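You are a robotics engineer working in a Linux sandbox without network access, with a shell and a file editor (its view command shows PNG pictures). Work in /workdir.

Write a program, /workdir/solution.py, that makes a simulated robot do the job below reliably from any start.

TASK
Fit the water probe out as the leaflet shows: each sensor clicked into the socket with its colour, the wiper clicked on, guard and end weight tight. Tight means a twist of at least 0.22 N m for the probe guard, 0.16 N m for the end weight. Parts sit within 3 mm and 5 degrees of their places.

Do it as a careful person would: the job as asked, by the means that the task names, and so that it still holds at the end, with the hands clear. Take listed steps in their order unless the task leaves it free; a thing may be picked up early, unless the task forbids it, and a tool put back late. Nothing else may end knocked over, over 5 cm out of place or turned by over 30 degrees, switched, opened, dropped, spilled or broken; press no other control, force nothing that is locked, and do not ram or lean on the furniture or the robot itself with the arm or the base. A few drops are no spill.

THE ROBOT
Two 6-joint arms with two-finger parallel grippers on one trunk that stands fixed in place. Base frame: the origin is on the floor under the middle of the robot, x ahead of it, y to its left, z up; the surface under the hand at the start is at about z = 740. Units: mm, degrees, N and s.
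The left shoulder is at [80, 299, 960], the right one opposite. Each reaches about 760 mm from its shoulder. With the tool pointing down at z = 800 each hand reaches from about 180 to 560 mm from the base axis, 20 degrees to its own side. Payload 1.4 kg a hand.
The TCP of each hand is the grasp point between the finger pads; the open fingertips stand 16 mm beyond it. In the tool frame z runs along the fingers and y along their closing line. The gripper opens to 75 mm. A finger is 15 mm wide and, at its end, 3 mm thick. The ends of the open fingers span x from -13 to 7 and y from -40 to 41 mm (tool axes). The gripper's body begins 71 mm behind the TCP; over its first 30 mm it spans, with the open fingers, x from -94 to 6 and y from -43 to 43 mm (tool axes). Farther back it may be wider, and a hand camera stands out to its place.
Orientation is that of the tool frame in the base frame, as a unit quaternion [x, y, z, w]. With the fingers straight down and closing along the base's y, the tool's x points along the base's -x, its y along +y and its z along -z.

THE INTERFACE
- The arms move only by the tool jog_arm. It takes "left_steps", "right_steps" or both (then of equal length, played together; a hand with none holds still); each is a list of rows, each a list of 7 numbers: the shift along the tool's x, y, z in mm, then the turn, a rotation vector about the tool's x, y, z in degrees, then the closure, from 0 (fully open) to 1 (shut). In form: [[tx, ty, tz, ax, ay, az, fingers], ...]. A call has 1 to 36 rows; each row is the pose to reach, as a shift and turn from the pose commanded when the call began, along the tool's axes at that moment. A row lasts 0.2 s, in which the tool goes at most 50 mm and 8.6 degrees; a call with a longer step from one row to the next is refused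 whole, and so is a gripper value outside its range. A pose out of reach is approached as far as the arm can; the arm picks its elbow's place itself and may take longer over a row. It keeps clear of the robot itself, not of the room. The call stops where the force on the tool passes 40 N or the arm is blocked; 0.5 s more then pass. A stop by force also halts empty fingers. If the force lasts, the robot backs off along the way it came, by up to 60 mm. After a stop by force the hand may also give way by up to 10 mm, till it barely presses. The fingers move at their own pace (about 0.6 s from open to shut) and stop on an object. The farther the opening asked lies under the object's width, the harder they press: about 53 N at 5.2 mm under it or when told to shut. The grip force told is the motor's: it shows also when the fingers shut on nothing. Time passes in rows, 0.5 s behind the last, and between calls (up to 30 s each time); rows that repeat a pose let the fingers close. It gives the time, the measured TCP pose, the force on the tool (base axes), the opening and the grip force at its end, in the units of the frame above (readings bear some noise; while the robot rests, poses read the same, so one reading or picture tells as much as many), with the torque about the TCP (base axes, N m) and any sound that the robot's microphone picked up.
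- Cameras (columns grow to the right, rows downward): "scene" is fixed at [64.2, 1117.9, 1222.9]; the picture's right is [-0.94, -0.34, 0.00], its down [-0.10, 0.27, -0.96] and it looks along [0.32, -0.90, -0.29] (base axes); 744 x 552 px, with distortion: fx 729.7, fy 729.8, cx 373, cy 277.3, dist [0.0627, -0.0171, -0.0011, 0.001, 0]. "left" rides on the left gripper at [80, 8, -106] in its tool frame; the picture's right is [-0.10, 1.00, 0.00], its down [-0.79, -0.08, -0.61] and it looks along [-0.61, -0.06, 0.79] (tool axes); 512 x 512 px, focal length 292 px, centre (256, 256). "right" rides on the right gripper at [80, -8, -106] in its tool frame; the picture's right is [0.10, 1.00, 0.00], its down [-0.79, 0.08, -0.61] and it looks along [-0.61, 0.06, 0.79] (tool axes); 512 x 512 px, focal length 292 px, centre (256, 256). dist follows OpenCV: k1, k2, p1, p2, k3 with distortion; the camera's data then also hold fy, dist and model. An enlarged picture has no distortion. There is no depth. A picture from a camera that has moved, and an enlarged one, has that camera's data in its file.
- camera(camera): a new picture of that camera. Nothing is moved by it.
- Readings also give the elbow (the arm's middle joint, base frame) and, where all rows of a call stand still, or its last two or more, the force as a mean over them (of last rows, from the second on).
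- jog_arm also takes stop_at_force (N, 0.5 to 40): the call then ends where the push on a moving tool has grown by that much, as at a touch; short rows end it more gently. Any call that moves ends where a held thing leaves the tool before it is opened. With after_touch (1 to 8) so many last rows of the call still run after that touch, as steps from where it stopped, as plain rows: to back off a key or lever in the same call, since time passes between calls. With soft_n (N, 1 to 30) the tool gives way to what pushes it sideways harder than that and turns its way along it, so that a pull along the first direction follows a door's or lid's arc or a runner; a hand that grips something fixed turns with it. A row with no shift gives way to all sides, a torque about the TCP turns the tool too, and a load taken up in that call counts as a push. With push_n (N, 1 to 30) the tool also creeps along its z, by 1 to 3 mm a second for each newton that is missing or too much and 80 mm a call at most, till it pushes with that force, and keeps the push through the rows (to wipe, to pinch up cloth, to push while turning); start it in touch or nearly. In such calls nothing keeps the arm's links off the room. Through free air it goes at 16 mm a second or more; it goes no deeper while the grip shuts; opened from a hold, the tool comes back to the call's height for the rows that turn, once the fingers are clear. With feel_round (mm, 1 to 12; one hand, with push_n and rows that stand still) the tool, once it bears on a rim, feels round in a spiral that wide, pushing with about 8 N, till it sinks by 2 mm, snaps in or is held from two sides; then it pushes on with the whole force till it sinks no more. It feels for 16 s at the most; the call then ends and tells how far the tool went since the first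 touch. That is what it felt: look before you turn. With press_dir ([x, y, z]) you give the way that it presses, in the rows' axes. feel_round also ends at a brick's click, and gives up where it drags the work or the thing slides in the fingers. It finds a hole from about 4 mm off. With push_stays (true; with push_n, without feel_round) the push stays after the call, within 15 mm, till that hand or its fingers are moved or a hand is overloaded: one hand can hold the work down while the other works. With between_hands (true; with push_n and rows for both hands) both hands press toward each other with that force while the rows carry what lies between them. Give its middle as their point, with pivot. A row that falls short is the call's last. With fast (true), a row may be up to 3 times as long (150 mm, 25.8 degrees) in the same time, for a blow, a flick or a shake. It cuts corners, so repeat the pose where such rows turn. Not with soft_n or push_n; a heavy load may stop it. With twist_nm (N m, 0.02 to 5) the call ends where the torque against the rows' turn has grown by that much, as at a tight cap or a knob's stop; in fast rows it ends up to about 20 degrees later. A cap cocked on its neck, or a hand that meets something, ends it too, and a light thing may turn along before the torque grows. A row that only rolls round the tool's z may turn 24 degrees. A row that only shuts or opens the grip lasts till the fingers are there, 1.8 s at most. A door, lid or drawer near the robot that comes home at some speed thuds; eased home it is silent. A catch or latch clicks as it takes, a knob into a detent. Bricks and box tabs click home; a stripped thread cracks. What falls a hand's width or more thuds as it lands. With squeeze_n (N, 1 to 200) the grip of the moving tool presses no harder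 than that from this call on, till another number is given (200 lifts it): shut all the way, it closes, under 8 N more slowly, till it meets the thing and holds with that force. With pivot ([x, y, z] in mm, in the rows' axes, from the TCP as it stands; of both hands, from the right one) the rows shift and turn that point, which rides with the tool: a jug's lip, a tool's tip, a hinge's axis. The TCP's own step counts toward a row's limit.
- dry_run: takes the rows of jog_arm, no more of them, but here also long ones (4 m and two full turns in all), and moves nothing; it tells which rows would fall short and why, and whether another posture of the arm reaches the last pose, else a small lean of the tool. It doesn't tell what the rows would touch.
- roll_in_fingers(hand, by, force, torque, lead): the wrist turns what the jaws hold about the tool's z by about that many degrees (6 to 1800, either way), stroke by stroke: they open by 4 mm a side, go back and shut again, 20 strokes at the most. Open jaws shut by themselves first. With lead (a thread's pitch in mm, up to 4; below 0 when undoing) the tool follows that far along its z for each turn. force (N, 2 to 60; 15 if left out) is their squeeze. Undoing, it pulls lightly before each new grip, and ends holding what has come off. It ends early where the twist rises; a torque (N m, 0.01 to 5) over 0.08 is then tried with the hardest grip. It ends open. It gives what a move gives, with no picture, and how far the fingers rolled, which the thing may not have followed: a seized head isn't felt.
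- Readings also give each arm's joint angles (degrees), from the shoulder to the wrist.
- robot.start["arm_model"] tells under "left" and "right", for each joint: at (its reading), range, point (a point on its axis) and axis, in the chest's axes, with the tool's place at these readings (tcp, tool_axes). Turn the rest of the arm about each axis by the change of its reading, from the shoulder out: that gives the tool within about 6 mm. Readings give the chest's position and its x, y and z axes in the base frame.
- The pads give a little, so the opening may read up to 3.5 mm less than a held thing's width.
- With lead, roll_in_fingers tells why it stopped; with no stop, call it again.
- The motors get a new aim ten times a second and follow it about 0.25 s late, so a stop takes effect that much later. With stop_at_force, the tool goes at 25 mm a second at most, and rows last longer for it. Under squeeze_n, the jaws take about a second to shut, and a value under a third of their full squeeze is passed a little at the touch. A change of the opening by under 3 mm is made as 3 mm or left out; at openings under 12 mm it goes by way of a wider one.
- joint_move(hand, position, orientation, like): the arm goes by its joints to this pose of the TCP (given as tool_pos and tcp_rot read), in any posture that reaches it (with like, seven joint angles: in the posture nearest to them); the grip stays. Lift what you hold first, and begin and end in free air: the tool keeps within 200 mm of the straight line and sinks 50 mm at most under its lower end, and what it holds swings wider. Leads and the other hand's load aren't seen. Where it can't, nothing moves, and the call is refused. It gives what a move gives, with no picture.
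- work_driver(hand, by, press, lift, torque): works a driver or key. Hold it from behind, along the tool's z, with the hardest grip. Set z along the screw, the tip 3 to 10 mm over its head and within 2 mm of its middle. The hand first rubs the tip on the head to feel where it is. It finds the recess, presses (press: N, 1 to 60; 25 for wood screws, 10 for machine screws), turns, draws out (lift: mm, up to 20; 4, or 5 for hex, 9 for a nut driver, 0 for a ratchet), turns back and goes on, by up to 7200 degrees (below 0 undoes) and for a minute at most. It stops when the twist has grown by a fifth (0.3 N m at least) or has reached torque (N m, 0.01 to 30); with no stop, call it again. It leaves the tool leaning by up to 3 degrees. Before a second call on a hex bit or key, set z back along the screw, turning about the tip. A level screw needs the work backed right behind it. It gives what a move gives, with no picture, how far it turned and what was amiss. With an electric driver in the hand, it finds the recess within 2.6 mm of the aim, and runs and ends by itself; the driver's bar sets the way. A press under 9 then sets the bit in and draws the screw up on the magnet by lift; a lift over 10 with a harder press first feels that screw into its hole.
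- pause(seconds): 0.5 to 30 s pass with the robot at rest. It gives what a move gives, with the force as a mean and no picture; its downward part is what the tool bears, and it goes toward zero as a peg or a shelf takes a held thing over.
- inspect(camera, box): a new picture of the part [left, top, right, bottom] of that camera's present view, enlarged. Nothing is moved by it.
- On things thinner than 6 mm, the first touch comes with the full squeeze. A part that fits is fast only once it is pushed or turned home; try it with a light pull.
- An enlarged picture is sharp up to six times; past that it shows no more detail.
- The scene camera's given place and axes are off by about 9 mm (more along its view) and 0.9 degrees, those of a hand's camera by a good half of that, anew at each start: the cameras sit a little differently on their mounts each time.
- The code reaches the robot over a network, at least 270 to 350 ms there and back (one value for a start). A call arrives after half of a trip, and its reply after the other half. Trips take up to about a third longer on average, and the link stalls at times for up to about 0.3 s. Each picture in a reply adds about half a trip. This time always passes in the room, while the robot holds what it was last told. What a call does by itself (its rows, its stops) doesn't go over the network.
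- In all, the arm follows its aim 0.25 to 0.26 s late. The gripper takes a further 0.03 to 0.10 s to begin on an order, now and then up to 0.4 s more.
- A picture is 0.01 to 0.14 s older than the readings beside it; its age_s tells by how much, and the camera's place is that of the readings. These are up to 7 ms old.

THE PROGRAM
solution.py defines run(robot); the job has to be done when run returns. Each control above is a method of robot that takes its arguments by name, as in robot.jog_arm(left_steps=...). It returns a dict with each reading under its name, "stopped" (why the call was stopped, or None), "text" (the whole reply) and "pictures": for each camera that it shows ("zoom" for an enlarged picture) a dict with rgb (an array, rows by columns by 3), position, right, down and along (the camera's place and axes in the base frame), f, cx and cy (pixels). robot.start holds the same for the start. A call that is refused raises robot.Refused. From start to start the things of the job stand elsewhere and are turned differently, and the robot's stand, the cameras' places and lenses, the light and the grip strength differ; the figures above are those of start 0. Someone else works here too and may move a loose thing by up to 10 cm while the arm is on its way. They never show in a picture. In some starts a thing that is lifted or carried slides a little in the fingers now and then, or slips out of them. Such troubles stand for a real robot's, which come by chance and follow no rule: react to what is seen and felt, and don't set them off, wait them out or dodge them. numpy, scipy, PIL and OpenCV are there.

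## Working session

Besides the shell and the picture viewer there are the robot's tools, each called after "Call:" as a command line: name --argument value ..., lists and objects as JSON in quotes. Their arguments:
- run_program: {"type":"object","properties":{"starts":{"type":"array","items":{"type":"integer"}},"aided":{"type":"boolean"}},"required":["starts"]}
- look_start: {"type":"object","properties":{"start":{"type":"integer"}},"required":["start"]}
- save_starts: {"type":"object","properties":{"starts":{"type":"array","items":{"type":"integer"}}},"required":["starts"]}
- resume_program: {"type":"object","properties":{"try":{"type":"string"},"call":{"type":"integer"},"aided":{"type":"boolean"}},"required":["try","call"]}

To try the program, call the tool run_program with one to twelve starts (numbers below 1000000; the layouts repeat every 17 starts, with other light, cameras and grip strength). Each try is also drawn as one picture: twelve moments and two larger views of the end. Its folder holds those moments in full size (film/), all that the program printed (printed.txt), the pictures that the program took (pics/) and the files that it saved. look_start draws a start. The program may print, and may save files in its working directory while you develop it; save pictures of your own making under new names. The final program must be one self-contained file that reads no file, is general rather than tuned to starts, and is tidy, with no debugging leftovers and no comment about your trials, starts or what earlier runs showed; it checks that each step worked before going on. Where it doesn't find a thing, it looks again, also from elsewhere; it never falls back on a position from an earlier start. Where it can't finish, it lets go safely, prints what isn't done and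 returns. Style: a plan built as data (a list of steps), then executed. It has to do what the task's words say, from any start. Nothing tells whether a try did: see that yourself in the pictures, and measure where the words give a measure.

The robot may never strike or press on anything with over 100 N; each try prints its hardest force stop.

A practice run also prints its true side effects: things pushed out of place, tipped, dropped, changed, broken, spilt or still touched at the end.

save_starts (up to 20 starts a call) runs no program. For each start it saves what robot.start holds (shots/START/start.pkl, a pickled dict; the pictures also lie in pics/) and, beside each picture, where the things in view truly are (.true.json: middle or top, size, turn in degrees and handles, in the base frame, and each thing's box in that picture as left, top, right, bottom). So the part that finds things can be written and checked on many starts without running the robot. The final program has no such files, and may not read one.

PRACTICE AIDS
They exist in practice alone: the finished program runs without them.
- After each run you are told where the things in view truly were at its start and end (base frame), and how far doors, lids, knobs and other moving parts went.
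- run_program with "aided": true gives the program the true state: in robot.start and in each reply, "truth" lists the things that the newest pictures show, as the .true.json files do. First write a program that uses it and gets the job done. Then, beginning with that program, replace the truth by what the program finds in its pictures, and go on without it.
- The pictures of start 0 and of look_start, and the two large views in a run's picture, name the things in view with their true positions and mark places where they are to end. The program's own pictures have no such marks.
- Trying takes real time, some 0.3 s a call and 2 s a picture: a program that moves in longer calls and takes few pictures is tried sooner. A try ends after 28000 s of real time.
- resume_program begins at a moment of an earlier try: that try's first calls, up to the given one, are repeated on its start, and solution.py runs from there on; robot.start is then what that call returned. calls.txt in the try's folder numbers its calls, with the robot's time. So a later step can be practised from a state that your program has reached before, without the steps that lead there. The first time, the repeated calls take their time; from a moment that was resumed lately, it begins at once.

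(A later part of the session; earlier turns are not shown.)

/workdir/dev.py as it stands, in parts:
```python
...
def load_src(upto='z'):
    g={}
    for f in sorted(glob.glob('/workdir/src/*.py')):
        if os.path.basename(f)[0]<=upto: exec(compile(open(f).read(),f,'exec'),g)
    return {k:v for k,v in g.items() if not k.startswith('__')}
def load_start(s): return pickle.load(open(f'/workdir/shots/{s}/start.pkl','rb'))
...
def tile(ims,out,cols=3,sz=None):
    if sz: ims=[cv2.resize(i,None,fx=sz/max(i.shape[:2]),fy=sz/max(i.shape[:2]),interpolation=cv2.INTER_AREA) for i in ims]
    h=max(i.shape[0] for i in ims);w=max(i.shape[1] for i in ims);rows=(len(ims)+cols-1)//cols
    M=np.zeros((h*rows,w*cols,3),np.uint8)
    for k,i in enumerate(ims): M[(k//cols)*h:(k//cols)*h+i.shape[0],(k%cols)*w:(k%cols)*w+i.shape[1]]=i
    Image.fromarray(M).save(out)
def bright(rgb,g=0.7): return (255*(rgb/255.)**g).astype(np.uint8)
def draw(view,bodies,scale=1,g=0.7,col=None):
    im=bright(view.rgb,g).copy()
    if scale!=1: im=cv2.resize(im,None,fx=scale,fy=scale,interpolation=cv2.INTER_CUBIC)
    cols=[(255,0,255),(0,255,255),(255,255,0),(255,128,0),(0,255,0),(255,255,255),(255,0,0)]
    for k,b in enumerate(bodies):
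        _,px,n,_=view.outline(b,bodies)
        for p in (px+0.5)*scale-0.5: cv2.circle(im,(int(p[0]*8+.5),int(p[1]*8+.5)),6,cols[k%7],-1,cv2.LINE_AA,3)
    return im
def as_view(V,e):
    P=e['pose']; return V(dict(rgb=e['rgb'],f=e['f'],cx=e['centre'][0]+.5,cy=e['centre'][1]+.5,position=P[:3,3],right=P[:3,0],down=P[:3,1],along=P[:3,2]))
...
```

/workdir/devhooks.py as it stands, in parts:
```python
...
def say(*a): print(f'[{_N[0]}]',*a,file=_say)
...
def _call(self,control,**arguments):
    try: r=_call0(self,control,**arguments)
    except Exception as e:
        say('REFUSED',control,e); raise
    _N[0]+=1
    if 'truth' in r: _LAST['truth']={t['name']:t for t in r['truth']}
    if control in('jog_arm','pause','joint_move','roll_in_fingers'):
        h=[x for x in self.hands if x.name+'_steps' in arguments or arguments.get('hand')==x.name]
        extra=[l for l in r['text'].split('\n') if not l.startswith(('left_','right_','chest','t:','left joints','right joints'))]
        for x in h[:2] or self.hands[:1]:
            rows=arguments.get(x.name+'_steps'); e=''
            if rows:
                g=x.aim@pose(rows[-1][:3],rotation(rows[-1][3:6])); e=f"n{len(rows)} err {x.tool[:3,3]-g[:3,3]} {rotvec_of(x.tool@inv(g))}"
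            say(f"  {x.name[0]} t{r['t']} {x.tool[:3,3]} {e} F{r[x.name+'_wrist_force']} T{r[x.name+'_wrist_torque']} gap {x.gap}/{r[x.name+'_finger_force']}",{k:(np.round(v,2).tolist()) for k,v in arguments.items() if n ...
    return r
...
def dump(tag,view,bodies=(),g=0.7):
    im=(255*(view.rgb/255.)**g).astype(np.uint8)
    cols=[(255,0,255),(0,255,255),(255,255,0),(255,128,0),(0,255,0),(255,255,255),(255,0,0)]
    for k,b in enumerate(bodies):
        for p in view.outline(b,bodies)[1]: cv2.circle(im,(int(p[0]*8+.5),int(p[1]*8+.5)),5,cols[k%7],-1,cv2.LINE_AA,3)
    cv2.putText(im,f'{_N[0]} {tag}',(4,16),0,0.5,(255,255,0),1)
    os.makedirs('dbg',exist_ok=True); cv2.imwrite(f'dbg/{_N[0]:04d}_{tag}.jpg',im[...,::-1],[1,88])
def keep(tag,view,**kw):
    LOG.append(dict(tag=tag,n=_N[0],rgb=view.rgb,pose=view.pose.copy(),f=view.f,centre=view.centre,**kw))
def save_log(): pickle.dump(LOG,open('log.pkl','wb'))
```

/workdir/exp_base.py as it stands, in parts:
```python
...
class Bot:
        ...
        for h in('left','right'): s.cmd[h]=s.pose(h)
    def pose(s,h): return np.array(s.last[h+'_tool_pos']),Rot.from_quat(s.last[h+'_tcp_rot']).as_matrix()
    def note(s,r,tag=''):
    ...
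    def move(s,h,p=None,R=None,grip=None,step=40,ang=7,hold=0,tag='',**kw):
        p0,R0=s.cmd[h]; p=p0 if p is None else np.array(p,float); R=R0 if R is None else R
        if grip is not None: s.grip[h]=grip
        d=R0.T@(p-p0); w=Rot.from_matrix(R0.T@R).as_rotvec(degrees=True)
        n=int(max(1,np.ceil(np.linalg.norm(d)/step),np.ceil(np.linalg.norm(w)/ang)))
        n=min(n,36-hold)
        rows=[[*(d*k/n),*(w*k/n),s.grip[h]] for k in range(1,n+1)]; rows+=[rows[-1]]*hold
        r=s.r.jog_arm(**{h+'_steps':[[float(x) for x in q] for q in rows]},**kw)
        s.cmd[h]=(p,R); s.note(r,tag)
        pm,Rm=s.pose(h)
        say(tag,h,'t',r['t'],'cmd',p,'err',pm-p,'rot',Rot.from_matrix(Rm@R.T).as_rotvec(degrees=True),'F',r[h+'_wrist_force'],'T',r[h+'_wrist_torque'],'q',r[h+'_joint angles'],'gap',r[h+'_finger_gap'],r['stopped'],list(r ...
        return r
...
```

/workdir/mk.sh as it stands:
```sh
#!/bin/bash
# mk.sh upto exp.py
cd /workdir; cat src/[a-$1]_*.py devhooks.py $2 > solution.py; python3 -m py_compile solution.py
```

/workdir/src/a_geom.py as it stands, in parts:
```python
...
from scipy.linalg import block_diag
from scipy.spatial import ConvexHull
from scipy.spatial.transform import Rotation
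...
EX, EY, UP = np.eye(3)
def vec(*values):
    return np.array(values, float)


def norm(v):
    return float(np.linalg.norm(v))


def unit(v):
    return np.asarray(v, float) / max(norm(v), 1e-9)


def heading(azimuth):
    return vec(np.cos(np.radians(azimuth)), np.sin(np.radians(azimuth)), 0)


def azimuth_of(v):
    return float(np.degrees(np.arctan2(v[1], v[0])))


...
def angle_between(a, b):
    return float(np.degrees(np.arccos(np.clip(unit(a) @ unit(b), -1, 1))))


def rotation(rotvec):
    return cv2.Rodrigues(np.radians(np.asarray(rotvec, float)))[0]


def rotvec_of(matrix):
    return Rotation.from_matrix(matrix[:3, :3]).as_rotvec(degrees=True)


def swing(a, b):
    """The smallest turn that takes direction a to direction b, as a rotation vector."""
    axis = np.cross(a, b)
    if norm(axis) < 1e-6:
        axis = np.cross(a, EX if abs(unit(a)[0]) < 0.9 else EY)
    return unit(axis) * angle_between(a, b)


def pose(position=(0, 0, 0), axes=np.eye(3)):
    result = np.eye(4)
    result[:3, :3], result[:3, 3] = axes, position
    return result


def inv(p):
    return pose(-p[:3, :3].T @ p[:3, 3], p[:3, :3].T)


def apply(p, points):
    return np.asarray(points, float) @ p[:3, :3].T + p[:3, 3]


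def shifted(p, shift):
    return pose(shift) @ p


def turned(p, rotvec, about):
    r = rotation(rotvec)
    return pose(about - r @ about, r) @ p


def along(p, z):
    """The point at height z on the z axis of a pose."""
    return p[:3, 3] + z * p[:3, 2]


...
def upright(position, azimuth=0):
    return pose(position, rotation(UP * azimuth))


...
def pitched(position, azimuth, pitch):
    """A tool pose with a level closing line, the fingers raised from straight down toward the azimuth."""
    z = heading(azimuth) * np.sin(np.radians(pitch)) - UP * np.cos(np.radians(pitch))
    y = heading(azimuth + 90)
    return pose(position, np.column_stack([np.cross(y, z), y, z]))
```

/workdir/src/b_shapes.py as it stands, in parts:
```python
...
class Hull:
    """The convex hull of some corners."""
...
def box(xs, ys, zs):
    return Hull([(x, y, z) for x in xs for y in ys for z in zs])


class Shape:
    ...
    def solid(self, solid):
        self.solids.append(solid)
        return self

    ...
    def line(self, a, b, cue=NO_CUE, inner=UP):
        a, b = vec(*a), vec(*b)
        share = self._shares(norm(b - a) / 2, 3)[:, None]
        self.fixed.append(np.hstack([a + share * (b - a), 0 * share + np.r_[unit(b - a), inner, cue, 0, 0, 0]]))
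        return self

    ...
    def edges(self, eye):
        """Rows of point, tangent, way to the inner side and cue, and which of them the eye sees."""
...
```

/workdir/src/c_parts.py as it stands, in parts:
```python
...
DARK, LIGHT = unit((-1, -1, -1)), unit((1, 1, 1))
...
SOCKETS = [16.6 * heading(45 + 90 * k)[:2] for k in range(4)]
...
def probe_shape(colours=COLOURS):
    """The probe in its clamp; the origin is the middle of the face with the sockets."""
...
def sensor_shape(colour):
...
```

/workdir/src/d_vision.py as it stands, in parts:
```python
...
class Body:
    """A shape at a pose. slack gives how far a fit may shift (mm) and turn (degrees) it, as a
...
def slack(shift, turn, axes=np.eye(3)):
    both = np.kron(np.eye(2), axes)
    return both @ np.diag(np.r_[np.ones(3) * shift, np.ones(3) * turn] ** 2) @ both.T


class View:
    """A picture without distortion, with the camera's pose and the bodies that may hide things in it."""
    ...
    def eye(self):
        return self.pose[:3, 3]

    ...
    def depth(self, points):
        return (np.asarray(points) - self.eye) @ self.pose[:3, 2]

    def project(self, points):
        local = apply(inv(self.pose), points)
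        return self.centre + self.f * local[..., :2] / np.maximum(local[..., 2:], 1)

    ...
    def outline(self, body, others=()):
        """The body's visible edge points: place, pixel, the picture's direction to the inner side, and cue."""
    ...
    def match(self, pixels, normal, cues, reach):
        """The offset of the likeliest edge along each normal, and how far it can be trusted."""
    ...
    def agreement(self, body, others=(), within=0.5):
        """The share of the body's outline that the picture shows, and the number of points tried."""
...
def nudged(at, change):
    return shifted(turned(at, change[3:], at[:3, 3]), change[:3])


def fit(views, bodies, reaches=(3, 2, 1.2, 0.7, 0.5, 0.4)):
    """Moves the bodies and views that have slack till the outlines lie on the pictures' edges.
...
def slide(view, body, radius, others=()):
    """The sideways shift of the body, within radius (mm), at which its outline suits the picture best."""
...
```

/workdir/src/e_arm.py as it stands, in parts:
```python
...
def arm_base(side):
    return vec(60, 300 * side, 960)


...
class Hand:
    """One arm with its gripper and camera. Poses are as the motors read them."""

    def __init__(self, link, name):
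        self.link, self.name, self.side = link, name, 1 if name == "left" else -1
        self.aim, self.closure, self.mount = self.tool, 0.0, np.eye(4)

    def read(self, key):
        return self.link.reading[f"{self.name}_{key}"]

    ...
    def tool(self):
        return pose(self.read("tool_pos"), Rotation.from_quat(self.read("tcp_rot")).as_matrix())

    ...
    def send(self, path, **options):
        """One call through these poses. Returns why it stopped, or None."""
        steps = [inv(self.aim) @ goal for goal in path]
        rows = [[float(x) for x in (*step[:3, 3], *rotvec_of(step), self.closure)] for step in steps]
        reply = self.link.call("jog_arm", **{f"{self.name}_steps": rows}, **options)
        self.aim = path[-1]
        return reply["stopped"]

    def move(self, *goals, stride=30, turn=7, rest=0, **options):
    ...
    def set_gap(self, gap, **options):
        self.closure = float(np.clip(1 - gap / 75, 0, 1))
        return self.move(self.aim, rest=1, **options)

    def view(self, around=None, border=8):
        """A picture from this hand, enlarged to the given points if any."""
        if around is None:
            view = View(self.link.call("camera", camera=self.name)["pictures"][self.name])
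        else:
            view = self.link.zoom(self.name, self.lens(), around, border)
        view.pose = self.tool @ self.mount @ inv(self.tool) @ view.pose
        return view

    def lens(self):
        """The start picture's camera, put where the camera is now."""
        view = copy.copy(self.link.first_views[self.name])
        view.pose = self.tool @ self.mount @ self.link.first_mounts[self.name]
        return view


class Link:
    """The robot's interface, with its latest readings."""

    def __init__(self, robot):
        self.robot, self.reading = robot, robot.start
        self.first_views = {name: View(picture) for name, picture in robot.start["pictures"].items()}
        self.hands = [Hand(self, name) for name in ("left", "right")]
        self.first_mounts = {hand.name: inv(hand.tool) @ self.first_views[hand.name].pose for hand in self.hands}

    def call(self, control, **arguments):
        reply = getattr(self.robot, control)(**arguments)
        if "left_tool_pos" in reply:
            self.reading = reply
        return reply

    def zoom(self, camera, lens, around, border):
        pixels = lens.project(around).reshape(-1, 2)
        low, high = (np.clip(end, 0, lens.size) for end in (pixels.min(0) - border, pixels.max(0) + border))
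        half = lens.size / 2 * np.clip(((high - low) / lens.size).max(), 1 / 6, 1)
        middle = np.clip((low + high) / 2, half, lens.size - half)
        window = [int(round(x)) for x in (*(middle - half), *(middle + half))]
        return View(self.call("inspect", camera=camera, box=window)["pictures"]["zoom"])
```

Call:
run_program --starts '[0,7]' --aided true

```text
start 0: the program ran to its end; ended at 103 s after 84 calls; force stops 0; side effects: none; picture: runs/005_start0/film.png
truly, at the start (base frame, mm): bumper ring middle [564.0, 150.0, 745.0], turned 98.0 degrees; green oxygen sensor middle [425.0, 318.0, 783.0], turned -117.0 degrees; blue acidity sensor middle [409.0, 286.0, 783.0], turned -117.0 degrees; yellow turbidity sensor middle [392.0, 254.0, 783.0], turned -117.0 degrees; red conductivity sensor middle [376.0, 222.0, 783.0], turned -117.0 degrees; wiper shaft middle [360.0, 190.0, 795.0], turned -117.0 degrees; wiper brush middle [338.0, 148.0, 780.0], turned -117.0 degrees; probe guard middle [497.0, -343.0, 769.0], turned -101.0 degrees; end weight middle [432.0, -19.0, 750.0], turned 49.0 degrees; sensor holder middle [382.0, 234.0, 765.0], turned -117.0 degrees; funnel lid middle [535.0, 505.0, 753.0], turned -90.0 degrees; silicone bung middle [470.0, 565.0, 753.0], turned -90.0 degrees
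truly, at the end (base frame, mm): bumper ring middle [564.0, 150.0, 745.0], turned 98.0 degrees; green oxygen sensor middle [425.0, 318.0, 783.0], turned -117.0 degrees; blue acidity sensor middle [409.0, 286.0, 783.0], turned -117.0 degrees; yellow turbidity sensor middle [392.0, 254.0, 783.0], turned -117.0 degrees; red conductivity sensor middle [376.0, 222.0, 783.0], turned -117.0 degrees; wiper shaft middle [360.0, 190.0, 795.0], turned -117.0 degrees; wiper brush middle [338.0, 148.0, 780.0], turned -117.0 degrees; probe guard middle [497.0, -343.0, 769.0], turned -101.0 degrees; end weight middle [432.0, -19.0, 750.0], turned 49.0 degrees; sensor holder middle [382.0, 234.0, 765.0], turned -117.0 degrees; silicone bung middle [470.0, 565.0, 753.0], turned -90.0 degrees; funnel lid middle [535.0, 505.0, 753.0], turned -90.0 degrees

start 7: the program ran to its end; ended at 105 s after 84 calls; force stops 0; side effects: none; picture: runs/005_start7/film.png
truly, at the start (base frame, mm): bumper ring middle [422.0, -287.0, 745.0], turned 90.0 degrees; green oxygen sensor middle [511.0, 294.0, 783.0], turned -108.0 degrees; blue acidity sensor middle [500.0, 260.0, 783.0], turned -108.0 degrees; yellow turbidity sensor middle [488.0, 225.0, 783.0], turned -108.0 degrees; red conductivity sensor middle [477.0, 191.0, 783.0], turned -108.0 degrees; wiper shaft middle [466.0, 157.0, 795.0], turned -108.0 degrees; wiper brush middle [451.0, 113.0, 780.0], turned -108.0 degrees; probe guard middle [592.0, -256.0, 769.0], turned 77.0 degrees; end weight middle [380.0, -189.0, 750.0], turned -82.0 degrees; silicone bung middle [470.0, 565.0, 753.0], turned -90.0 degrees; funnel lid middle [535.0, 505.0, 753.0], turned -90.0 degrees; filter funnel middle [540.0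, 625.0, 779.0], turned -90.0 degrees; sensor holder middle [481.0, 205.0, 765.0], turned -108.0 degrees; suction flask middle [505.0, 747.0, 795.0], turned -90.0 degrees
truly, at the end (base frame, mm): bumper ring middle [422.0, -287.0, 745.0], turned 90.0 degrees; green oxygen sensor middle [511.0, 294.0, 783.0], turned -108.0 degrees; blue acidity sensor middle [500.0, 260.0, 783.0], turned -108.0 degrees; yellow turbidity sensor middle [488.0, 225.0, 783.0], turned -108.0 degrees; red conductivity sensor middle [477.0, 191.0, 783.0], turned -108.0 degrees; wiper shaft middle [466.0, 157.0, 795.0], turned -108.0 degrees; wiper brush middle [451.0, 113.0, 780.0], turned -108.0 degrees; probe guard middle [592.0, -256.0, 769.0], turned 77.0 degrees; end weight middle [380.0, -189.0, 750.0], turned -82.0 degrees; sensor holder middle [481.0, 205.0, 765.0], turned -108.0 degrees; silicone bung middle [470.0, 565.0, 753.0], turned -90.0 degrees; funnel lid middle [535.0, 505.0, 753.0], turned -90.0 degrees
```

```bash
cd /workdir; for D in $(ls -d runs/* | tail -2); do grep -v '\]   ' $D/say.txt | cut -c1-150; done; grep '\]   ' $D/say.txt | head -8 | cut -c1-200
```

```text
[0] left (np.float64(5.035141310487859), (array([ 121.58,  296.8 , 1220.69]), array([ 371.71,  283.78, 1250.2 ]), array([ 371.7 ,  283.78, 1176.2 ])))
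[13] right (np.float64(2.3495419590645383), (array([ 136.6 , -223.97, 1208.93]), array([ 313.16,  -48.75, 1250.51]), array([ 313.23,  -48.68, 1176.51]
[28] probe 0 20 [519.12   9.4  846.1 ] [0.43 0.2  2.35] (0.9129662522202486, 563)
[30] probe 0 45 [517.73   4.49 849.6 ] [-0.69  0.73  2.42] (0.9136069114470843, 463)
[32] probe 0 45 [517.84   4.67 849.28] [-0.73  0.74  2.27] (0.923828125, 512)
[34] probe 0 45 [517.04   4.29 850.14] [-0.61  0.72  2.44] (0.9076517150395779, 379)
[36] probe 0 45 [516.69   3.48 849.87] [-0.59  0.71  2.54] (0.903485254691689, 373)
[38] probe 0 60 [516.75   3.34 851.71] [-1.32  1.07  2.15] (0.9760479041916168, 334)
[40] probe 0 80 [516.75   3.34 851.71] [-1.32  1.07  2.15] (0.0, 0)
[42] probe 30 60 [518.42   6.32 853.26] [-1.4  -0.12  2.06] (0.9358600583090378, 343)
[44] probe -30 60 [512.02   1.58 849.94] [-0.53  2.1   1.95] (0.9590643274853801, 342)
[46] probe -50 60 [508.31   2.96 849.4 ] [0.4  2.42 1.62] (0.9235294117647059, 340)
[48] probe 50 60 [520.    10.03 854.97] [-1.02 -1.12  1.72] (0.9479768786127167, 346)
[50] probe 0 45 [517.79   6.12 848.99] [-0.63  0.85  2.36] (0.9341463414634147, 410)
[52] probe 0 30 [519.82   9.34 846.19] [0.03 0.48 2.3 ] (0.9291187739463601, 522)
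[54] probe 0 45 [518.36   5.63 849.49] [-0.7   0.77  2.5 ] (0.9090909090909091, 462)
[57] probe 0 20 [507.21  10.45 844.75] [1.06 1.62 0.15] (0.9521988527724665, 523)
[59] probe 0 45 [509.53  10.42 844.06] [0.69 1.12 0.6 ] (0.9460154241645244, 389)
[61] probe 0 45 [510.08  10.22 843.64] [0.76 1.16 0.62] (0.9394572025052192, 479)
[63] probe 0 45 [509.08  10.76 844.25] [0.71 1.09 0.65] (0.953416149068323, 322)
[65] probe 0 45 [509.83   9.99 844.25] [0.7  1.14 0.63] (0.9517684887459807, 311)
[67] probe 0 60 [511.04  10.74 843.56] [0.52 0.89 0.9 ] (0.9783393501805054, 277)
[69] probe 0 80 [511.04  10.74 843.56] [0.52 0.89 0.9 ] (0.0, 0)
[71] probe 30 60 [509.43   9.41 844.94] [0.96 1.2  0.98] (0.9858657243816255, 283)
[73] probe -30 60 [512.58  10.77 841.97] [0.19 1.02 0.71] (0.9893238434163701, 281)
[75] probe -50 60 [512.74  10.35 841.89] [0.16 1.24 0.61] (0.950530035335689, 283)
[77] probe 50 60 [508.53   9.22 847.13] [1.39 1.35 0.67] (0.9688581314878892, 289)
[79] probe 0 45 [507.49  12.32 842.83] [0.67 1.05 0.57] (0.9456521739130435, 368)
[81] probe 0 30 [507.82  11.02 842.85] [1.01 1.53 0.27] (0.9736842105263158, 532)
[83] probe 0 45 [509.77   9.98 843.69] [0.69 1.16 0.52] (0.9416243654822335, 394)
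[0] left (np.float64(6.18764389981601), (array([  91.04,  321.57, 1223.4 ]), array([ 297.09,  464.75, 1248.9 ]), array([ 297.33,  464.92, 1174.9 ]))) 
[13] right (np.float64(4.40046742945276), (array([ 128.38, -262.09, 1217.51]), array([ 347.08, -140.85, 1250.3 ]), array([ 347.2 , -140.78, 1176.3 ]))
[28] probe 0 20 [513.43   6.72 852.22] [ 0.19  1.05 -2.38] (0.9600694444444444, 576)
[30] probe 0 45 [514.24  10.72 852.74] [ 1.15  0.29 -2.15] (0.9337899543378996, 438)
[32] probe 0 45 [514.88  11.16 851.98] [ 1.19  0.35 -2.01] (0.9486166007905138, 506)
[34] probe 0 45 [515.02  12.91 852.55] [ 1.26  0.16 -1.82] (0.9276139410187667, 373)
[36] probe 0 45 [515.63  12.57 852.76] [ 1.29  0.18 -1.84] (0.9561643835616438, 365)
[38] probe 0 60 [514.92  12.91 851.94] [ 1.63 -0.1  -1.79] (0.9603960396039604, 303)
[40] probe 0 80 [514.92  12.91 851.94] [ 1.63 -0.1  -1.79] (0.0, 0)
[42] probe 30 60 [514.    14.07 851.6 ] [ 2.56  0.87 -1.82] (0.9112426035502958, 338)
[44] probe -30 60 [513.21  10.76 852.66] [ 0.35 -0.46 -1.74] (0.9, 310)
[46] probe -50 60 [512.98  10.68 855.33] [-0.78 -0.32 -1.51] (0.9034267912772586, 321)
[48] probe 50 60 [513.42  15.22 853.21] [ 2.76  1.61 -1.68] (0.9501466275659824, 341)
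[50] probe 0 45 [513.06  10.95 851.15] [ 1.32  0.32 -2.04] (0.922879177377892, 389)
[52] probe 0 30 [512.38   6.17 850.32] [ 0.67  0.77 -2.21] (0.9391634980988594, 526)
[54] probe 0 45 [515.15  11.8  852.09] [ 1.18  0.33 -2.  ] (0.9346846846846847, 444)
[57] probe 0 20 [505.37   5.75 860.38] [ 0.82 -0.29  1.04] (0.9431616341030196, 563)
[59] probe 0 45 [504.71   1.74 857.24] [ 0.34 -0.82  0.88] (0.9363207547169812, 424)
[61] probe 0 45 [503.56   2.99 856.84] [ 0.32 -0.78  1.04] (0.9318637274549099, 499)
[63] probe 0 45 [504.7    2.91 857.45] [ 0.36 -0.84  1.15] (0.936986301369863, 365)
[65] probe 0 45 [504.36   2.56 856.81] [ 0.3  -0.84  1.03] (0.9404761904761905, 336)
[67] probe 0 60 [503.81   1.28 854.53] [ 0.16 -1.01  0.87] (0.9417808219178082, 292)
[69] probe 0 80 [503.81   1.28 854.53] [ 0.16 -1.01  0.87] (0.0, 0)
[71] probe 30 60 [512.54  -2.86 854.37] [ 0.5  -1.67  0.85] (0.9256756756756757, 296)
[73] probe -30 60 [497.83   7.86 852.69] [0.17 0.07 0.74] (0.934931506849315, 292)
[75] probe -50 60 [495.66  12.66 850.88] [0.42 0.68 0.65] (0.9537366548042705, 281)
[77] probe 50 60 [517.57  -2.78 854.14] [ 1.07 -1.7   0.86] (0.8270042194092827, 237)
[79] probe 0 45 [504.56   3.88 857.64] [ 0.33 -0.74  1.13] (0.9347258485639687, 383)
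[81] probe 0 30 [502.99   6.97 859.52] [ 0.54 -0.43  1.2 ] (0.9607476635514018, 535)
[83] probe 0 45 [504.27   2.92 856.88] [ 0.32 -0.76  1.03] (0.9259259259259259, 432)
[1]   l t1.9 [ 258.5  300.4 1000.9] n6 err [-1.5  0.4  0.9] [ 0.07 -0.24 -0.47] F[-4.1, 0.9, -1.3] T[0.03, -0.03, -0.03] gap 74.9/0.1  
[2]   l t3.1 [ 258.3  299.9 1000.9] n2 err [-1.7 -0.1  0.9] [ 0.07 -0.24 -0.47] F[-0.5, 1.1, 0.1] T[0.01, -0.02, -0.05] gap 74.9/0.0  
[4]   l t5.1 [ 258.2  300.  1000.4] n2 err [-1.8  0.   0.4] [-0.12 -0.13 -0.1 ] F[2.0, 0.4, 0.0] T[0.0, -0.04, -0.01] gap 56.1/0.2  
[6]   l t7.0 [ 258.2  300.1 1000.4] n2 err [-1.8  0.1  0.4] [-0.13 -0.02 -0.22] F[1.0, 0.4, -0.5] T[-0.02, 0.03, -0.03] gap 30.0/0.1  
[8]   l t9.0 [ 258.2  300.1 1000.4] n2 err [-1.8  0.1  0.4] [-0.13 -0.02 -0.22] F[-0.6, 0.0, -0.1] T[-0.01, 0.01, 0.01] gap 11.9/0.2  
[10]   l t11.1 [ 258.2  300.1 1000.4] n2 err [-1.8  0.1  0.4] [-0.12 -0.02 -0.1 ] F[-0.6, -0.4, 0.5] T[-0.02, 0.02, 0.03] gap 0.0/39.1  
[12]   l t13.2 [ 258.2  300.1 1000.2] n2 err [-1.8  0.1  0.2] [-0.12 -0.02 -0.1 ] F[-0.6, -0.3, 0.5] T[0.02, -0.04, 0.01] gap 74.6/0.1  
[13]   l t14.5 [ 299.2  300.1 1000.8] n2 err [-0.8  0.1  0.8] [-0.    0.23 -0.23] F[-1.2, -0.3, -1.6] T[0.0, 0.03, 0.01] gap 74.6/0.0  
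```

```bash
cd /workdir; python3 - <<'EOF'
from dev import *
globals().update(load_src('e'))
from scipy.optimize import least_squares
ims=[]
for run in ('005_start0','005_start7'):
    L=pickle.load(open(f'runs/{run}/log.pkl','rb'))
    for h in('left','right'):
        E=[e for e in L if e['tag']=='probe' and e['hand']==h and e['tool'][2,2]<-0.3]
        def res(x):
            M=pose(x[:3],rotation(x[3:6])); P=nudged(upright([0,0,0],90),np.r_[x[6:9],x[9:12]])
            r=[]
            for e in E:
                S=e['tool']@M@inv(e['tool'])@e['probe']; r.append(np.r_[S[:3,3]-P[:3,3],3*rotvec_of(S@inv(P))])
            return np.ravel(r)
        x=least_squares(res,np.r_[np.zeros(6),510,10,850,0,0,0]).x
        r=res(x).reshape(-1,6); print(run,h,'M',x[:6],'P',x[6:],'rms',r[:,:3].std(0),r[:,3:].std(0)/3)
    ims+=[bright(e['rgb'],.6) for e in L if e['tag']=='fing'][(0 if '0' in run[-1] else 5):][:5]
tile(ims,'tmp/a.png',5,390)
EOF
```

```text
005_start0 left M [ 6.12  1.69 -5.66  0.8   0.13  2.95] P [511.17  11.03 849.     0.72   0.04  -0.31] rms [0.47 0.58 1.36] [0.11 0.16 0.21]
005_start0 right M [-3.17 -2.51 -2.75  0.91  0.28  0.61] P [511.21   7.64 847.76   0.46   1.32  -0.46] rms [0.54 0.37 1.36] [0.22 0.12 0.17]
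005_start7 left M [ 4.73  0.61  0.43 -0.58  0.66 -2.78] P [510.98  13.49 847.99   0.21   1.71   0.31] rms [0.73 0.52 1.18] [0.22 0.09 0.16]
005_start7 right M [-5.22  3.91 14.73  0.25 -0.47  1.81] P [513.5   14.61 850.42   1.53  -0.48  -0.42] rms [0.55 0.9  0.93] [0.1  0.14 0.13]
```

View /workdir/tmp/a.png

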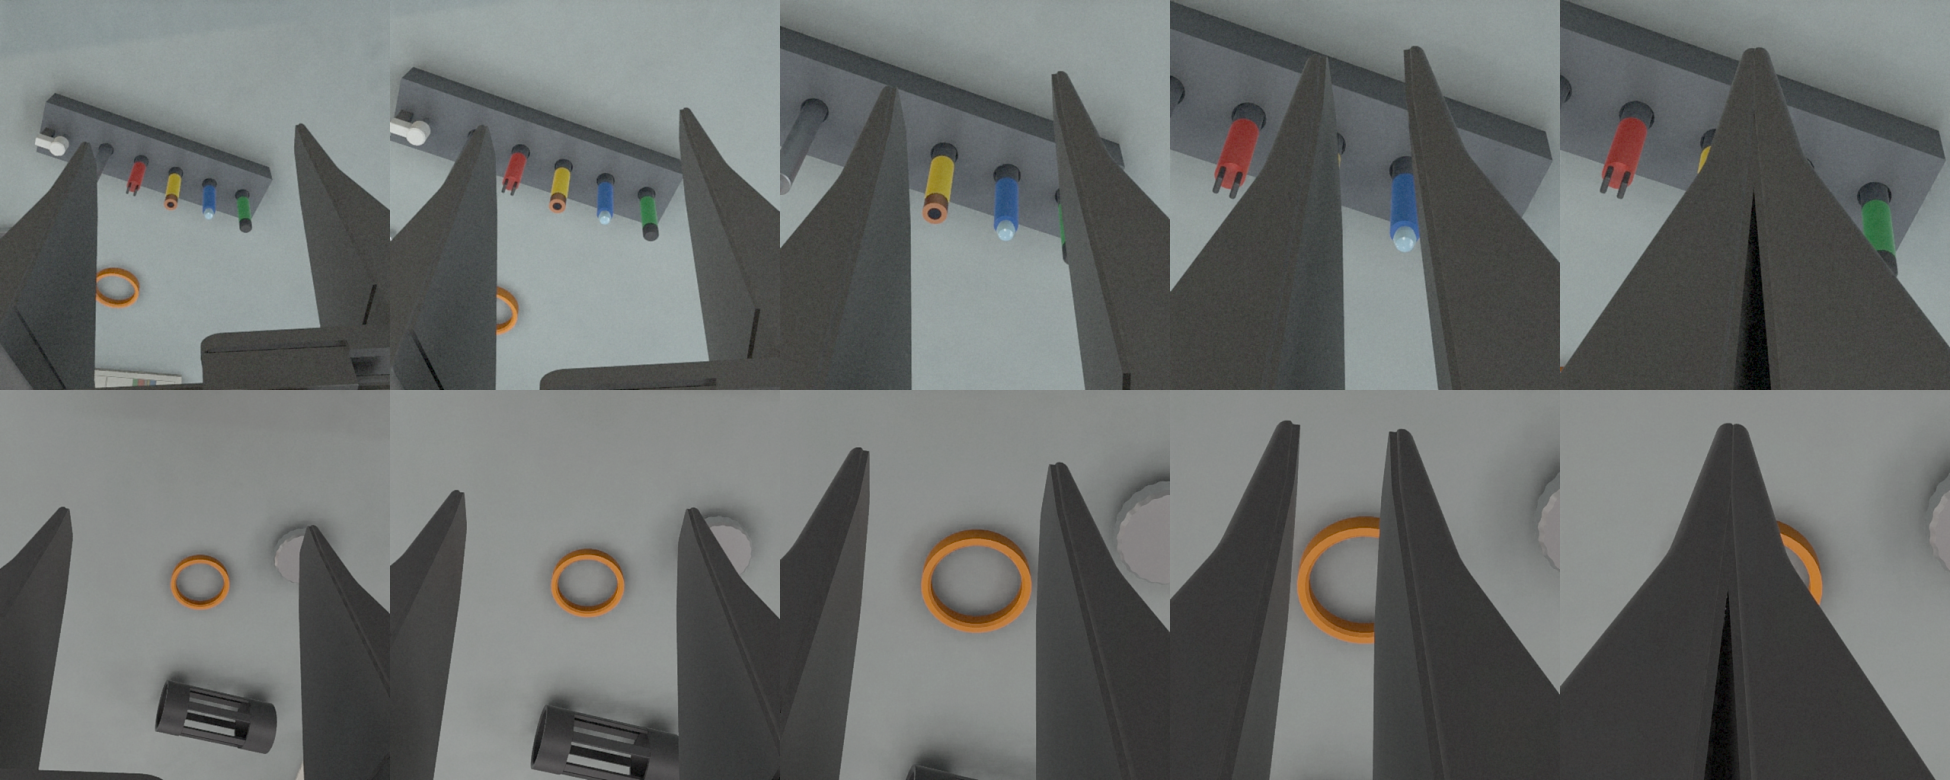

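```bash
cd /workdir; cat > cal_fing.py <<'EOF'
from dev import *
globals().update(load_src('e'))
def make(p,gap):
    s=Shape(0.6); P=np.reshape(p,(-1,3))
    for sg in(-1,1):
        Q=(P+[0,gap/2,0])*[1,sg,1]
        for a,b,inner in ((0,1,(0,-sg,0)),(2,3,(0,-sg,0)),(4,5,(0,sg,0)),(6,7,(0,0,-1))):
            n={0:16,2:16,4:16,6:4}[a]; s._shares=lambda l,f,n=n:(np.arange(n)+.5)/n
            s.line(Q[a],Q[b],DARK,inner)
    return s
items=[];groups=0
for run in ('005_start0','005_start7'):
    L=pickle.load(open(f'runs/{run}/log.pkl','rb'))
    for h in('left','right'):
        for e in [e for e in L if e['tag']=='fing' and e['hand']==h and e['gap']>20]:
            v=as_view(View,e); v.pose=inv(e['tool'])@v.pose; items.append((v,e['gap'],groups))
        groups+=1
for s in range(17):
    d=load_start(s)
    for h in('left','right'):
        v=View(d['pictures'][h]); v.pose=inv(pose(d[h+'_tool_pos'],Rotation.from_quat(d[h+'_tcp_rot']).as_matrix()))@v.pose; items.append((v,d[h+'_finger_gap'],groups)); groups+=1
p=np.array([[7,3,13],[7,7.5,-4],[7,9.5,-10],[7,20,-36],[-12,0,12],[-45,1,-30],[7,0.6,15.7],[7,2,15.7]],float).ravel()
poses=[np.eye(4) for g in range(groups)]; done=set()
for v,gap,g in items:
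    if g in done: continue
    done.add(g); b=Body(make(p,gap),np.eye(4),slack(5,.3)); b.pose=shifted(b.pose,slide(v,b,12)); fit([v],[b],(3,3,2,2)); poses[g]=b.pose
free=[i for i in range(24) if i%3!=2 or i>=18]; free=[i for i in free if i not in(19,22)]
p0=p.copy()
for reach in (3,3,2,2,1.5,1,1,.7,.5,.4,.4):
    N=len(free)+6*groups; A=np.zeros((N,N)); B=np.zeros(N)
    for v,gap,g in items:
        sh=make(p,gap); b=Body(sh,poses[g]); pts,px,n,c=v.outline(b); eye=apply(inv(b.pose),v.eye)
        rows=sh.edges(eye)[0]; idx=np.array([np.argmin(((apply(b.pose,rows[:,:3])-q)**2).sum(1)) for q in pts])
        span=max(2,reach*v.f/np.median(v.depth(pts))); off,tr=v.match(px,n,c,span); J=np.zeros((len(pts),N))
        for k,i in enumerate(free):
            q=p.copy();q[i]+=.01; J[:,k]=((v.project(apply(b.pose,make(q,gap).edges(eye)[0][idx,:3]))-px)*n).sum(1)/.01
        for k in range(6):
            d=np.zeros(6);d[k]=.01; J[:,len(free)+6*g+k]=((v.project(apply(nudged(b.pose,d),rows[idx,:3]))-px)*n).sum(1)/.01
        w=tr/(1+(off/span/.5)**2)**2/(.3*span)**2; A+=J.T@(J*w[:,None]); B+=J.T@(w*off)
    pr=np.r_[np.ones(len(free))/100,np.tile([1/9]*3+[1/.1]*3,groups)]; cur=np.r_[(p-p0)[free],np.ravel([np.r_[P[:3,3],rotvec_of(P)] for P in poses])]
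    x=np.linalg.solve(A+np.diag(pr),B-pr*cur); p[free]+=x[:len(free)]
    poses=[nudged(P,x[len(free)+6*g:len(free)+6*g+6]) for g,P in enumerate(poses)]
print(p.reshape(-1,3)); X=np.array([np.r_[P[:3,3],rotvec_of(P)] for P in poses]); print(X[:4],X[[4,5,18,19]],X.mean(0),X.std(0))
tile([draw(v,[Body(make(p,gap),poses[g])]) for v,gap,g in items[:3]+items[9:14]],'tmp/a.png',4,480)
EOF
python3 cal_fing.py
```

```text
[[  5.81   3.22  13.  ]
 [  5.77   6.31  -4.  ]
 [  5.98   6.79 -10.  ]
 [  5.82  17.79 -36.  ]
 [ -7.81  -0.3   12.  ]
 [-46.03   2.05 -30.  ]
 [  4.89   0.6   15.75]
 [  6.53   2.    14.06]]
[[-6.77 -0.02  5.38 -0.2  -0.09  0.06]
 [ 2.02  2.96  2.43 -0.28 -0.03  0.7 ]
 [-6.83 -2.23 -4.02  0.6  -0.34  0.69]
 [ 3.75 -5.38 -7.18  0.64  0.38 -0.25]] [[-5.98 -0.1   4.95 -0.18 -0.23 -0.05]
 [ 1.65  3.09  2.25 -0.38 -0.26  0.55]
 [-6.66 -2.41 -4.24  0.31 -0.62  0.15]
 [ 1.54 -6.77 -2.92  0.62  0.39 -0.55]] [-0.01  0.24 -0.02  0.04  0.    0.02] [4.22 2.72 4.96 0.3  0.27 0.31]
```

View /workdir/tmp/a.png

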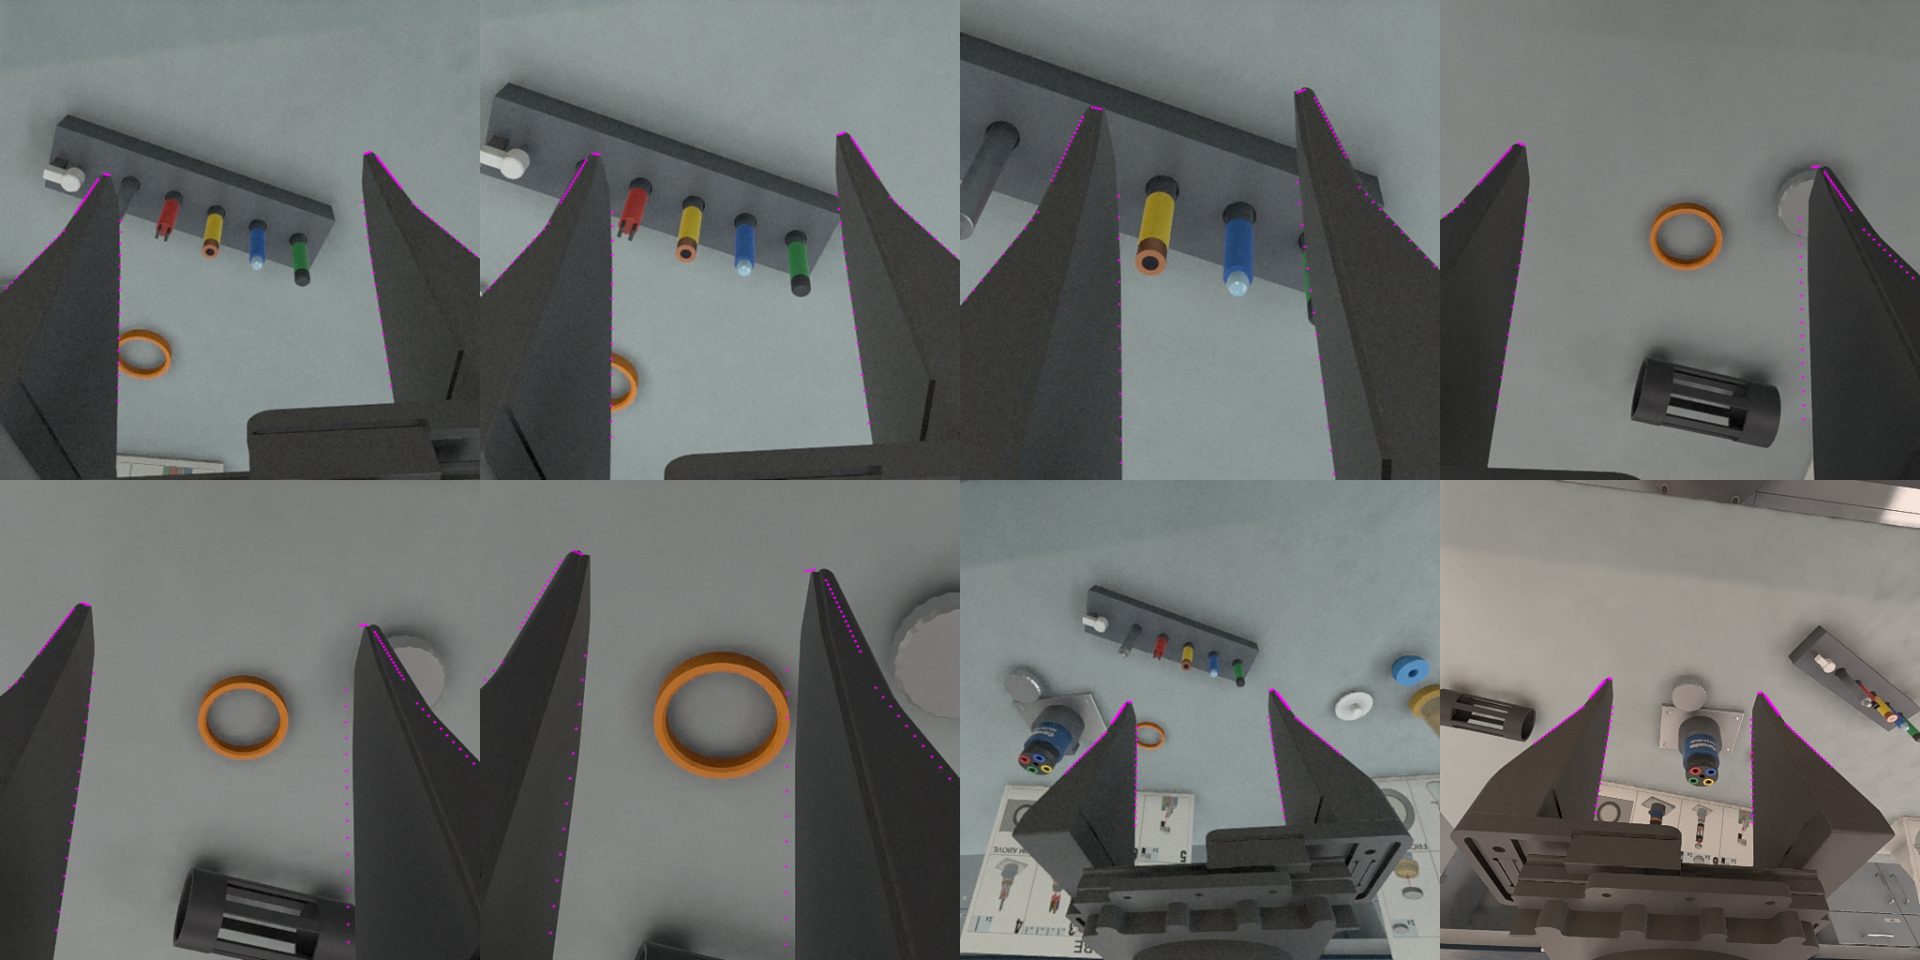

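```bash
cd /workdir; cat >> src/c_parts.py <<'EOF'

def finger_shape(gap):
    """The gripper in the tool frame."""
    shape = Shape(0.6)
    for side in (-1, 1):
        def at(*points):
            return [(x, side * (gap / 2 + y), z) for x, y, z in points]
        shape.line(*at((5.8, 3.22, 13), (5.8, 6.31, -4)), DARK, -side * EY)
        shape.line(*at((6, 6.79, -10), (5.8, 17.79, -36)), DARK, -side * EY)
        shape.line(*at((-7.8, -0.3, 12), (-46, 2.05, -30)), DARK, side * EY)
        shape.line(*at((4.9, 0.6, 15.75), (6.5, 2, 14.06)), DARK, -UP)
        tip = [(x, y, 16) for x in (6, -7) for y in (0, 2.8)]
        knee = [(x, y, -9) for x in (6, -27) for y in (0.5, 6.8)]
        root = [(x, y, -62) for x in (6, -75) for y in (2, 28)]
        shape.solid(Hull(at(*tip, *knee))).solid(Hull(at(*knee, *root)))
    return shape.solid(box((-94, 6), (-45, 45), (-101, -62)))

EOF
cat >> src/d_vision.py <<'EOF'

def settle(view, body, radius, others=(), depths=(0,)):
    """Finds the body within radius (mm) of its pose, trying each of the depths. Returns the agreement."""
    fixed = [Body(other.shape, other.pose) for other in others]
    ray = unit(body.pose[:3, 3] - view.eye)
    trials = []
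    for depth in depths:
        trial = Body(body.shape, shifted(body.pose, depth * ray), body.slack)
        trial.pose = shifted(trial.pose, slide(view, trial, radius, fixed))
        seen = copy.copy(view)
        seen.blockers = view.blockers + fixed
        fit([seen], [trial], [r for r in (4, 3, 2.2, 1.5, 1, 0.7, 0.5, 0.4) if r < max(1.6, radius / 3)])
        trials.append((view.agreement(trial, fixed)[0], trial.pose))
    score, body.pose = max(trials, key=lambda trial: trial[0])
    return score

EOF
python3 - <<'EOF'
import re
s=open('/workdir/src/e_arm.py').read()
s=s.replace('''        self.aim, self.closure, self.mount = self.tool, 0.0, np.eye(4)
''','''        self.closure, self.mount, self.skew = 0.0, np.eye(4), np.eye(4)
        self.aim, self.sightings = self.tool, []
''')
s=s.replace('''    """One arm with its gripper and camera. Poses are as the motors read them."""''','''    """One arm with its gripper and camera. skew is the turn from the tool as the motors read it to
    the true fingers; mount corrects the camera's place on the fingers; aim is the commanded pose."""''')
s=s.replace('''        return pose(self.read("tool_pos"), Rotation.from_quat(self.read("tcp_rot")).as_matrix())''','''        return pose(self.read("tool_pos"), Rotation.from_quat(self.read("tcp_rot")).as_matrix()) @ self.skew''')
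s=s.replace('''        steps = [inv(self.aim) @ goal for goal in path]''','''        steps = [self.skew @ inv(self.aim) @ goal @ inv(self.skew) for goal in path]''')
s=s.replace('''        view.pose = self.tool @ self.mount @ inv(self.tool) @ view.pose
        return view
''','''        view.pose = self.lens().pose
        view.blockers = [Body(finger_shape(self.gap), self.tool)]
        return view
''')
s=s.replace('''

class Link:''','''
    def measure_mount(self):
        """Corrects the camera's place by where it sees the fingers. Returns the agreement."""
        view = self.view(apply(self.tool, [(0, y, z) for y in (-48, 48) for z in (-35, 25)]))
        view.blockers = []
        fingers = Body(finger_shape(self.gap), self.tool, slack(8, 0.3))
        score = settle(view, fingers, 16, depths=(-18, -12, -6, 0, 6, 12, 18))
        if score > 0.6:
            self.mount = inv(fingers.pose) @ self.tool @ self.mount
        return score

    def learn_skew(self, seen):
        """Takes one more sighting of the fixed, upright probe and finds the skew that reconciles them all."""
        self.sightings.append((self.tool @ inv(self.skew), inv(self.tool) @ seen))

        def misfit(x):
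            skew, probe = pose(axes=rotation(x[:3])), nudged(seen, x[3:])
            poses = [read @ skew @ relative for read, relative in self.sightings]
            errors = [np.r_[p[:3, 3] - probe[:3, 3], 4 * rotvec_of(p @ inv(probe))] / 1.2 for p in poses]
            return np.r_[np.ravel(errors), x[:3] / 2.5, swing(probe[:3, 2], UP) / 0.8]

        skew = pose(axes=rotation(least_squares(misfit, np.r_[rotvec_of(self.skew), np.zeros(6)]).x[:3]))
        self.aim, self.skew = self.aim @ inv(self.skew) @ skew, skew
        return self.tool @ self.sightings[-1][1]


class Link:''')
open('/workdir/src/e_arm.py','w').write(s)
s=open('/workdir/src/a_geom.py').read().replace('from scipy.spatial import ConvexHull','from scipy.optimize import least_squares\nfrom scipy.spatial import ConvexHull'); open('/workdir/src/a_geom.py','w').write(s)
s=open('/workdir/devhooks.py').read().replace("g=x.aim@pose(rows[-1][:3],rotation(rows[-1][3:6]))","g=x.aim@inv(x.skew)@pose(rows[-1][:3],rotation(rows[-1][3:6]))@x.skew"); open('/workdir/devhooks.py','w').write(s)
EOF
cat > expc.py <<'EOF'
def corners(at,r,z0,z1): return apply(at,[(x,y,z) for x in(-r,r) for y in(-r,r) for z in(z0,z1)])
GUESS={-117:[512,10],-108:[511,12],-94:[490,-5],-129:[480,135],-111:[490,-85]}
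def setup(robot,names=('left',)):
    L=Link(robot); T={t['name']:t for t in robot.start['truth']}
    P=vec(*GUESS[int(T['green oxygen sensor']['yaw'])],850)
    probe=Body(probe_shape(),upright(P,90),slack(15,4))
    for h in L.hands: h.move(pitched([280,300*h.side,1000],0,0))
    for h in L.hands:
        if h.name not in names: continue
        say('mount',h.measure_mount(),h.mount[:3,3],rotvec_of(h.mount))
        az0=azimuth_of(P-arm_base(h.side))
        for daz,pitch,back,z in [(0,25,100,940),(-35,55,30,930),(35,55,30,930)]:
            h.move(pitched(P-back*heading(az0+daz)+UP*(z-850),az0+daz,pitch))
            v=h.view(corners(probe.pose,30,0,-70)); s=settle(v,probe,25); probe.pose=h.learn_skew(probe.pose)
            say('probe',s,probe.pose[:3,3],probe.pose[:3,2],'skew',rotvec_of(h.skew))
        if h.name!=names[-1]: h.move(pitched([280,300*h.side,1000],0,0))
    return L,T,probe
def grasp_at(part,height,az,pitch,bite=8):
    g=pitched(along(part,height),az,pitch); g=turned(g,swing(UP,part[:3,2]),g[:3,3]); return g@pose([0,0,-bite])
def servo(h,goal): return h.move(goal@inv(h.tool)@h.aim)
def pick_rod(h,shape,at,height,pitch,tag,gap=26):
    part=Body(shape,at,slack(8,1.5)); az=azimuth_of(at[:3,3]-arm_base(h.side))
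    h.closure=1-gap/75
    h.move(shifted(grasp_at(part.pose,height,az,pitch),UP*90-30*heading(az)))
    for off,r in ((UP*25-25*heading(az),15),(UP*0,3)):
        servo(h,shifted(grasp_at(part.pose,height,az,pitch),off))
        v=h.view(corners(part.pose,12,15,height+20)); s=settle(v,part,r); dump(tag,v,[part])
        say('rod',s,part.pose[:3,3],part.pose[:3,2],'in tool',apply(inv(h.tool),along(part.pose,height)))
        part.slack=slack(2,1)
    h.set_gap(0)
    return part
def align(h,probe,part,at,hover,length,tag,n=4):
    held=inv(h.tool)@part.pose
    for k in range(n):
        goal=shifted(turned(pose(apply(probe.pose,[*at,hover]),part.pose[:3,:3]),swing(part.pose[:3,2],probe.pose[:3,2]),apply(probe.pose,[*at,hover])),0*UP)
        servo(h,goal@inv(held)); part.pose=h.tool@held
        v=h.view(np.vstack([corners(probe.pose,26,0,-20),corners(part.pose,8,0,length)]),2)
        probe.slack=slack(3,1); part.slack=slack(1,1.5)
        s1=settle(v,probe,4,[part]); s2=settle(v,part,2,[probe]); dump(tag,v,[probe,part]); keep(tag,v,probe=probe.pose.copy(),part=part.pose.copy(),tool=h.tool)
        held=inv(h.tool)@part.pose; rel=inv(probe.pose)@part.pose; e=rel[:3,3]-[*at,0]
        say('align',round(s1,2),round(s2,2),'off',e,'tilt',swing(UP,rel[:3,2]),'held',held[:3,3],held[:3,2]*57.3)
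        if norm(e[:2])<0.4 and angle_between(UP,rel[:3,2])<0.8: break
    return held
def report(h,probe,part,held,at,length,tag):
    part.pose=h.tool@held
    v=h.view(np.vstack([corners(probe.pose,26,0,-20),corners(part.pose,8,0,length)]),2)
    probe.slack=slack(3,1); part.slack=slack(3,2)
    s1=settle(v,probe,5,[part]); s2=settle(v,part,5,[probe]); dump(tag,v,[probe,part]); keep(tag,v,probe=probe.pose.copy(),part=part.pose.copy(),tool=h.tool)
    held=inv(h.tool)@part.pose; rel=inv(probe.pose)@part.pose; e=rel[:3,3]-[*at,0]
    say('report',round(s1,2),round(s2,2),'off',e,'tilt',swing(UP,rel[:3,2]),'held',held[:3,3],held[:3,2]*57.3,'probe',probe.pose[:3,3],probe.pose[:3,2]*57.3)
    return held
EOF
cat > exp4.py <<'EOF'
def run(robot):
    L,T,probe=setup(robot); h=L.hands[0]
    t=T['green oxygen sensor']
    part=pick_rod(h,sensor_shape('green'),upright([*t['centre'][:2],744]),66,48,'pick')
    held=inv(h.tool)@part.pose
    h.move(shifted(h.aim,UP*50),stride=10); h.move(shifted(h.aim,UP*90)); part.pose=h.tool@held
    v=h.view(corners(part.pose,8,0,78)); say(settle(v,part,3)); dump('held',v); keep('held',v,part=part.pose.copy()); held=inv(h.tool)@part.pose
    at=SOCKETS[2]; az=azimuth_of(probe.pose[:3,3]-arm_base(1))
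    h.move(grasp_at(upright(apply(probe.pose,[*at,25])),66,az,48)); part.pose=h.tool@held
    held=align(h,probe,part,at,5,70,'align')
    for k in range(7):
        h.move(shifted(h.aim,-UP*4),stride=2)
        held=report(h,probe,part,held,at,70,'down')
    save_log()
EOF
cat expc.py exp4.py > tmp/e.py; ./mk.sh e tmp/e.py
```

```text
(no output)
```

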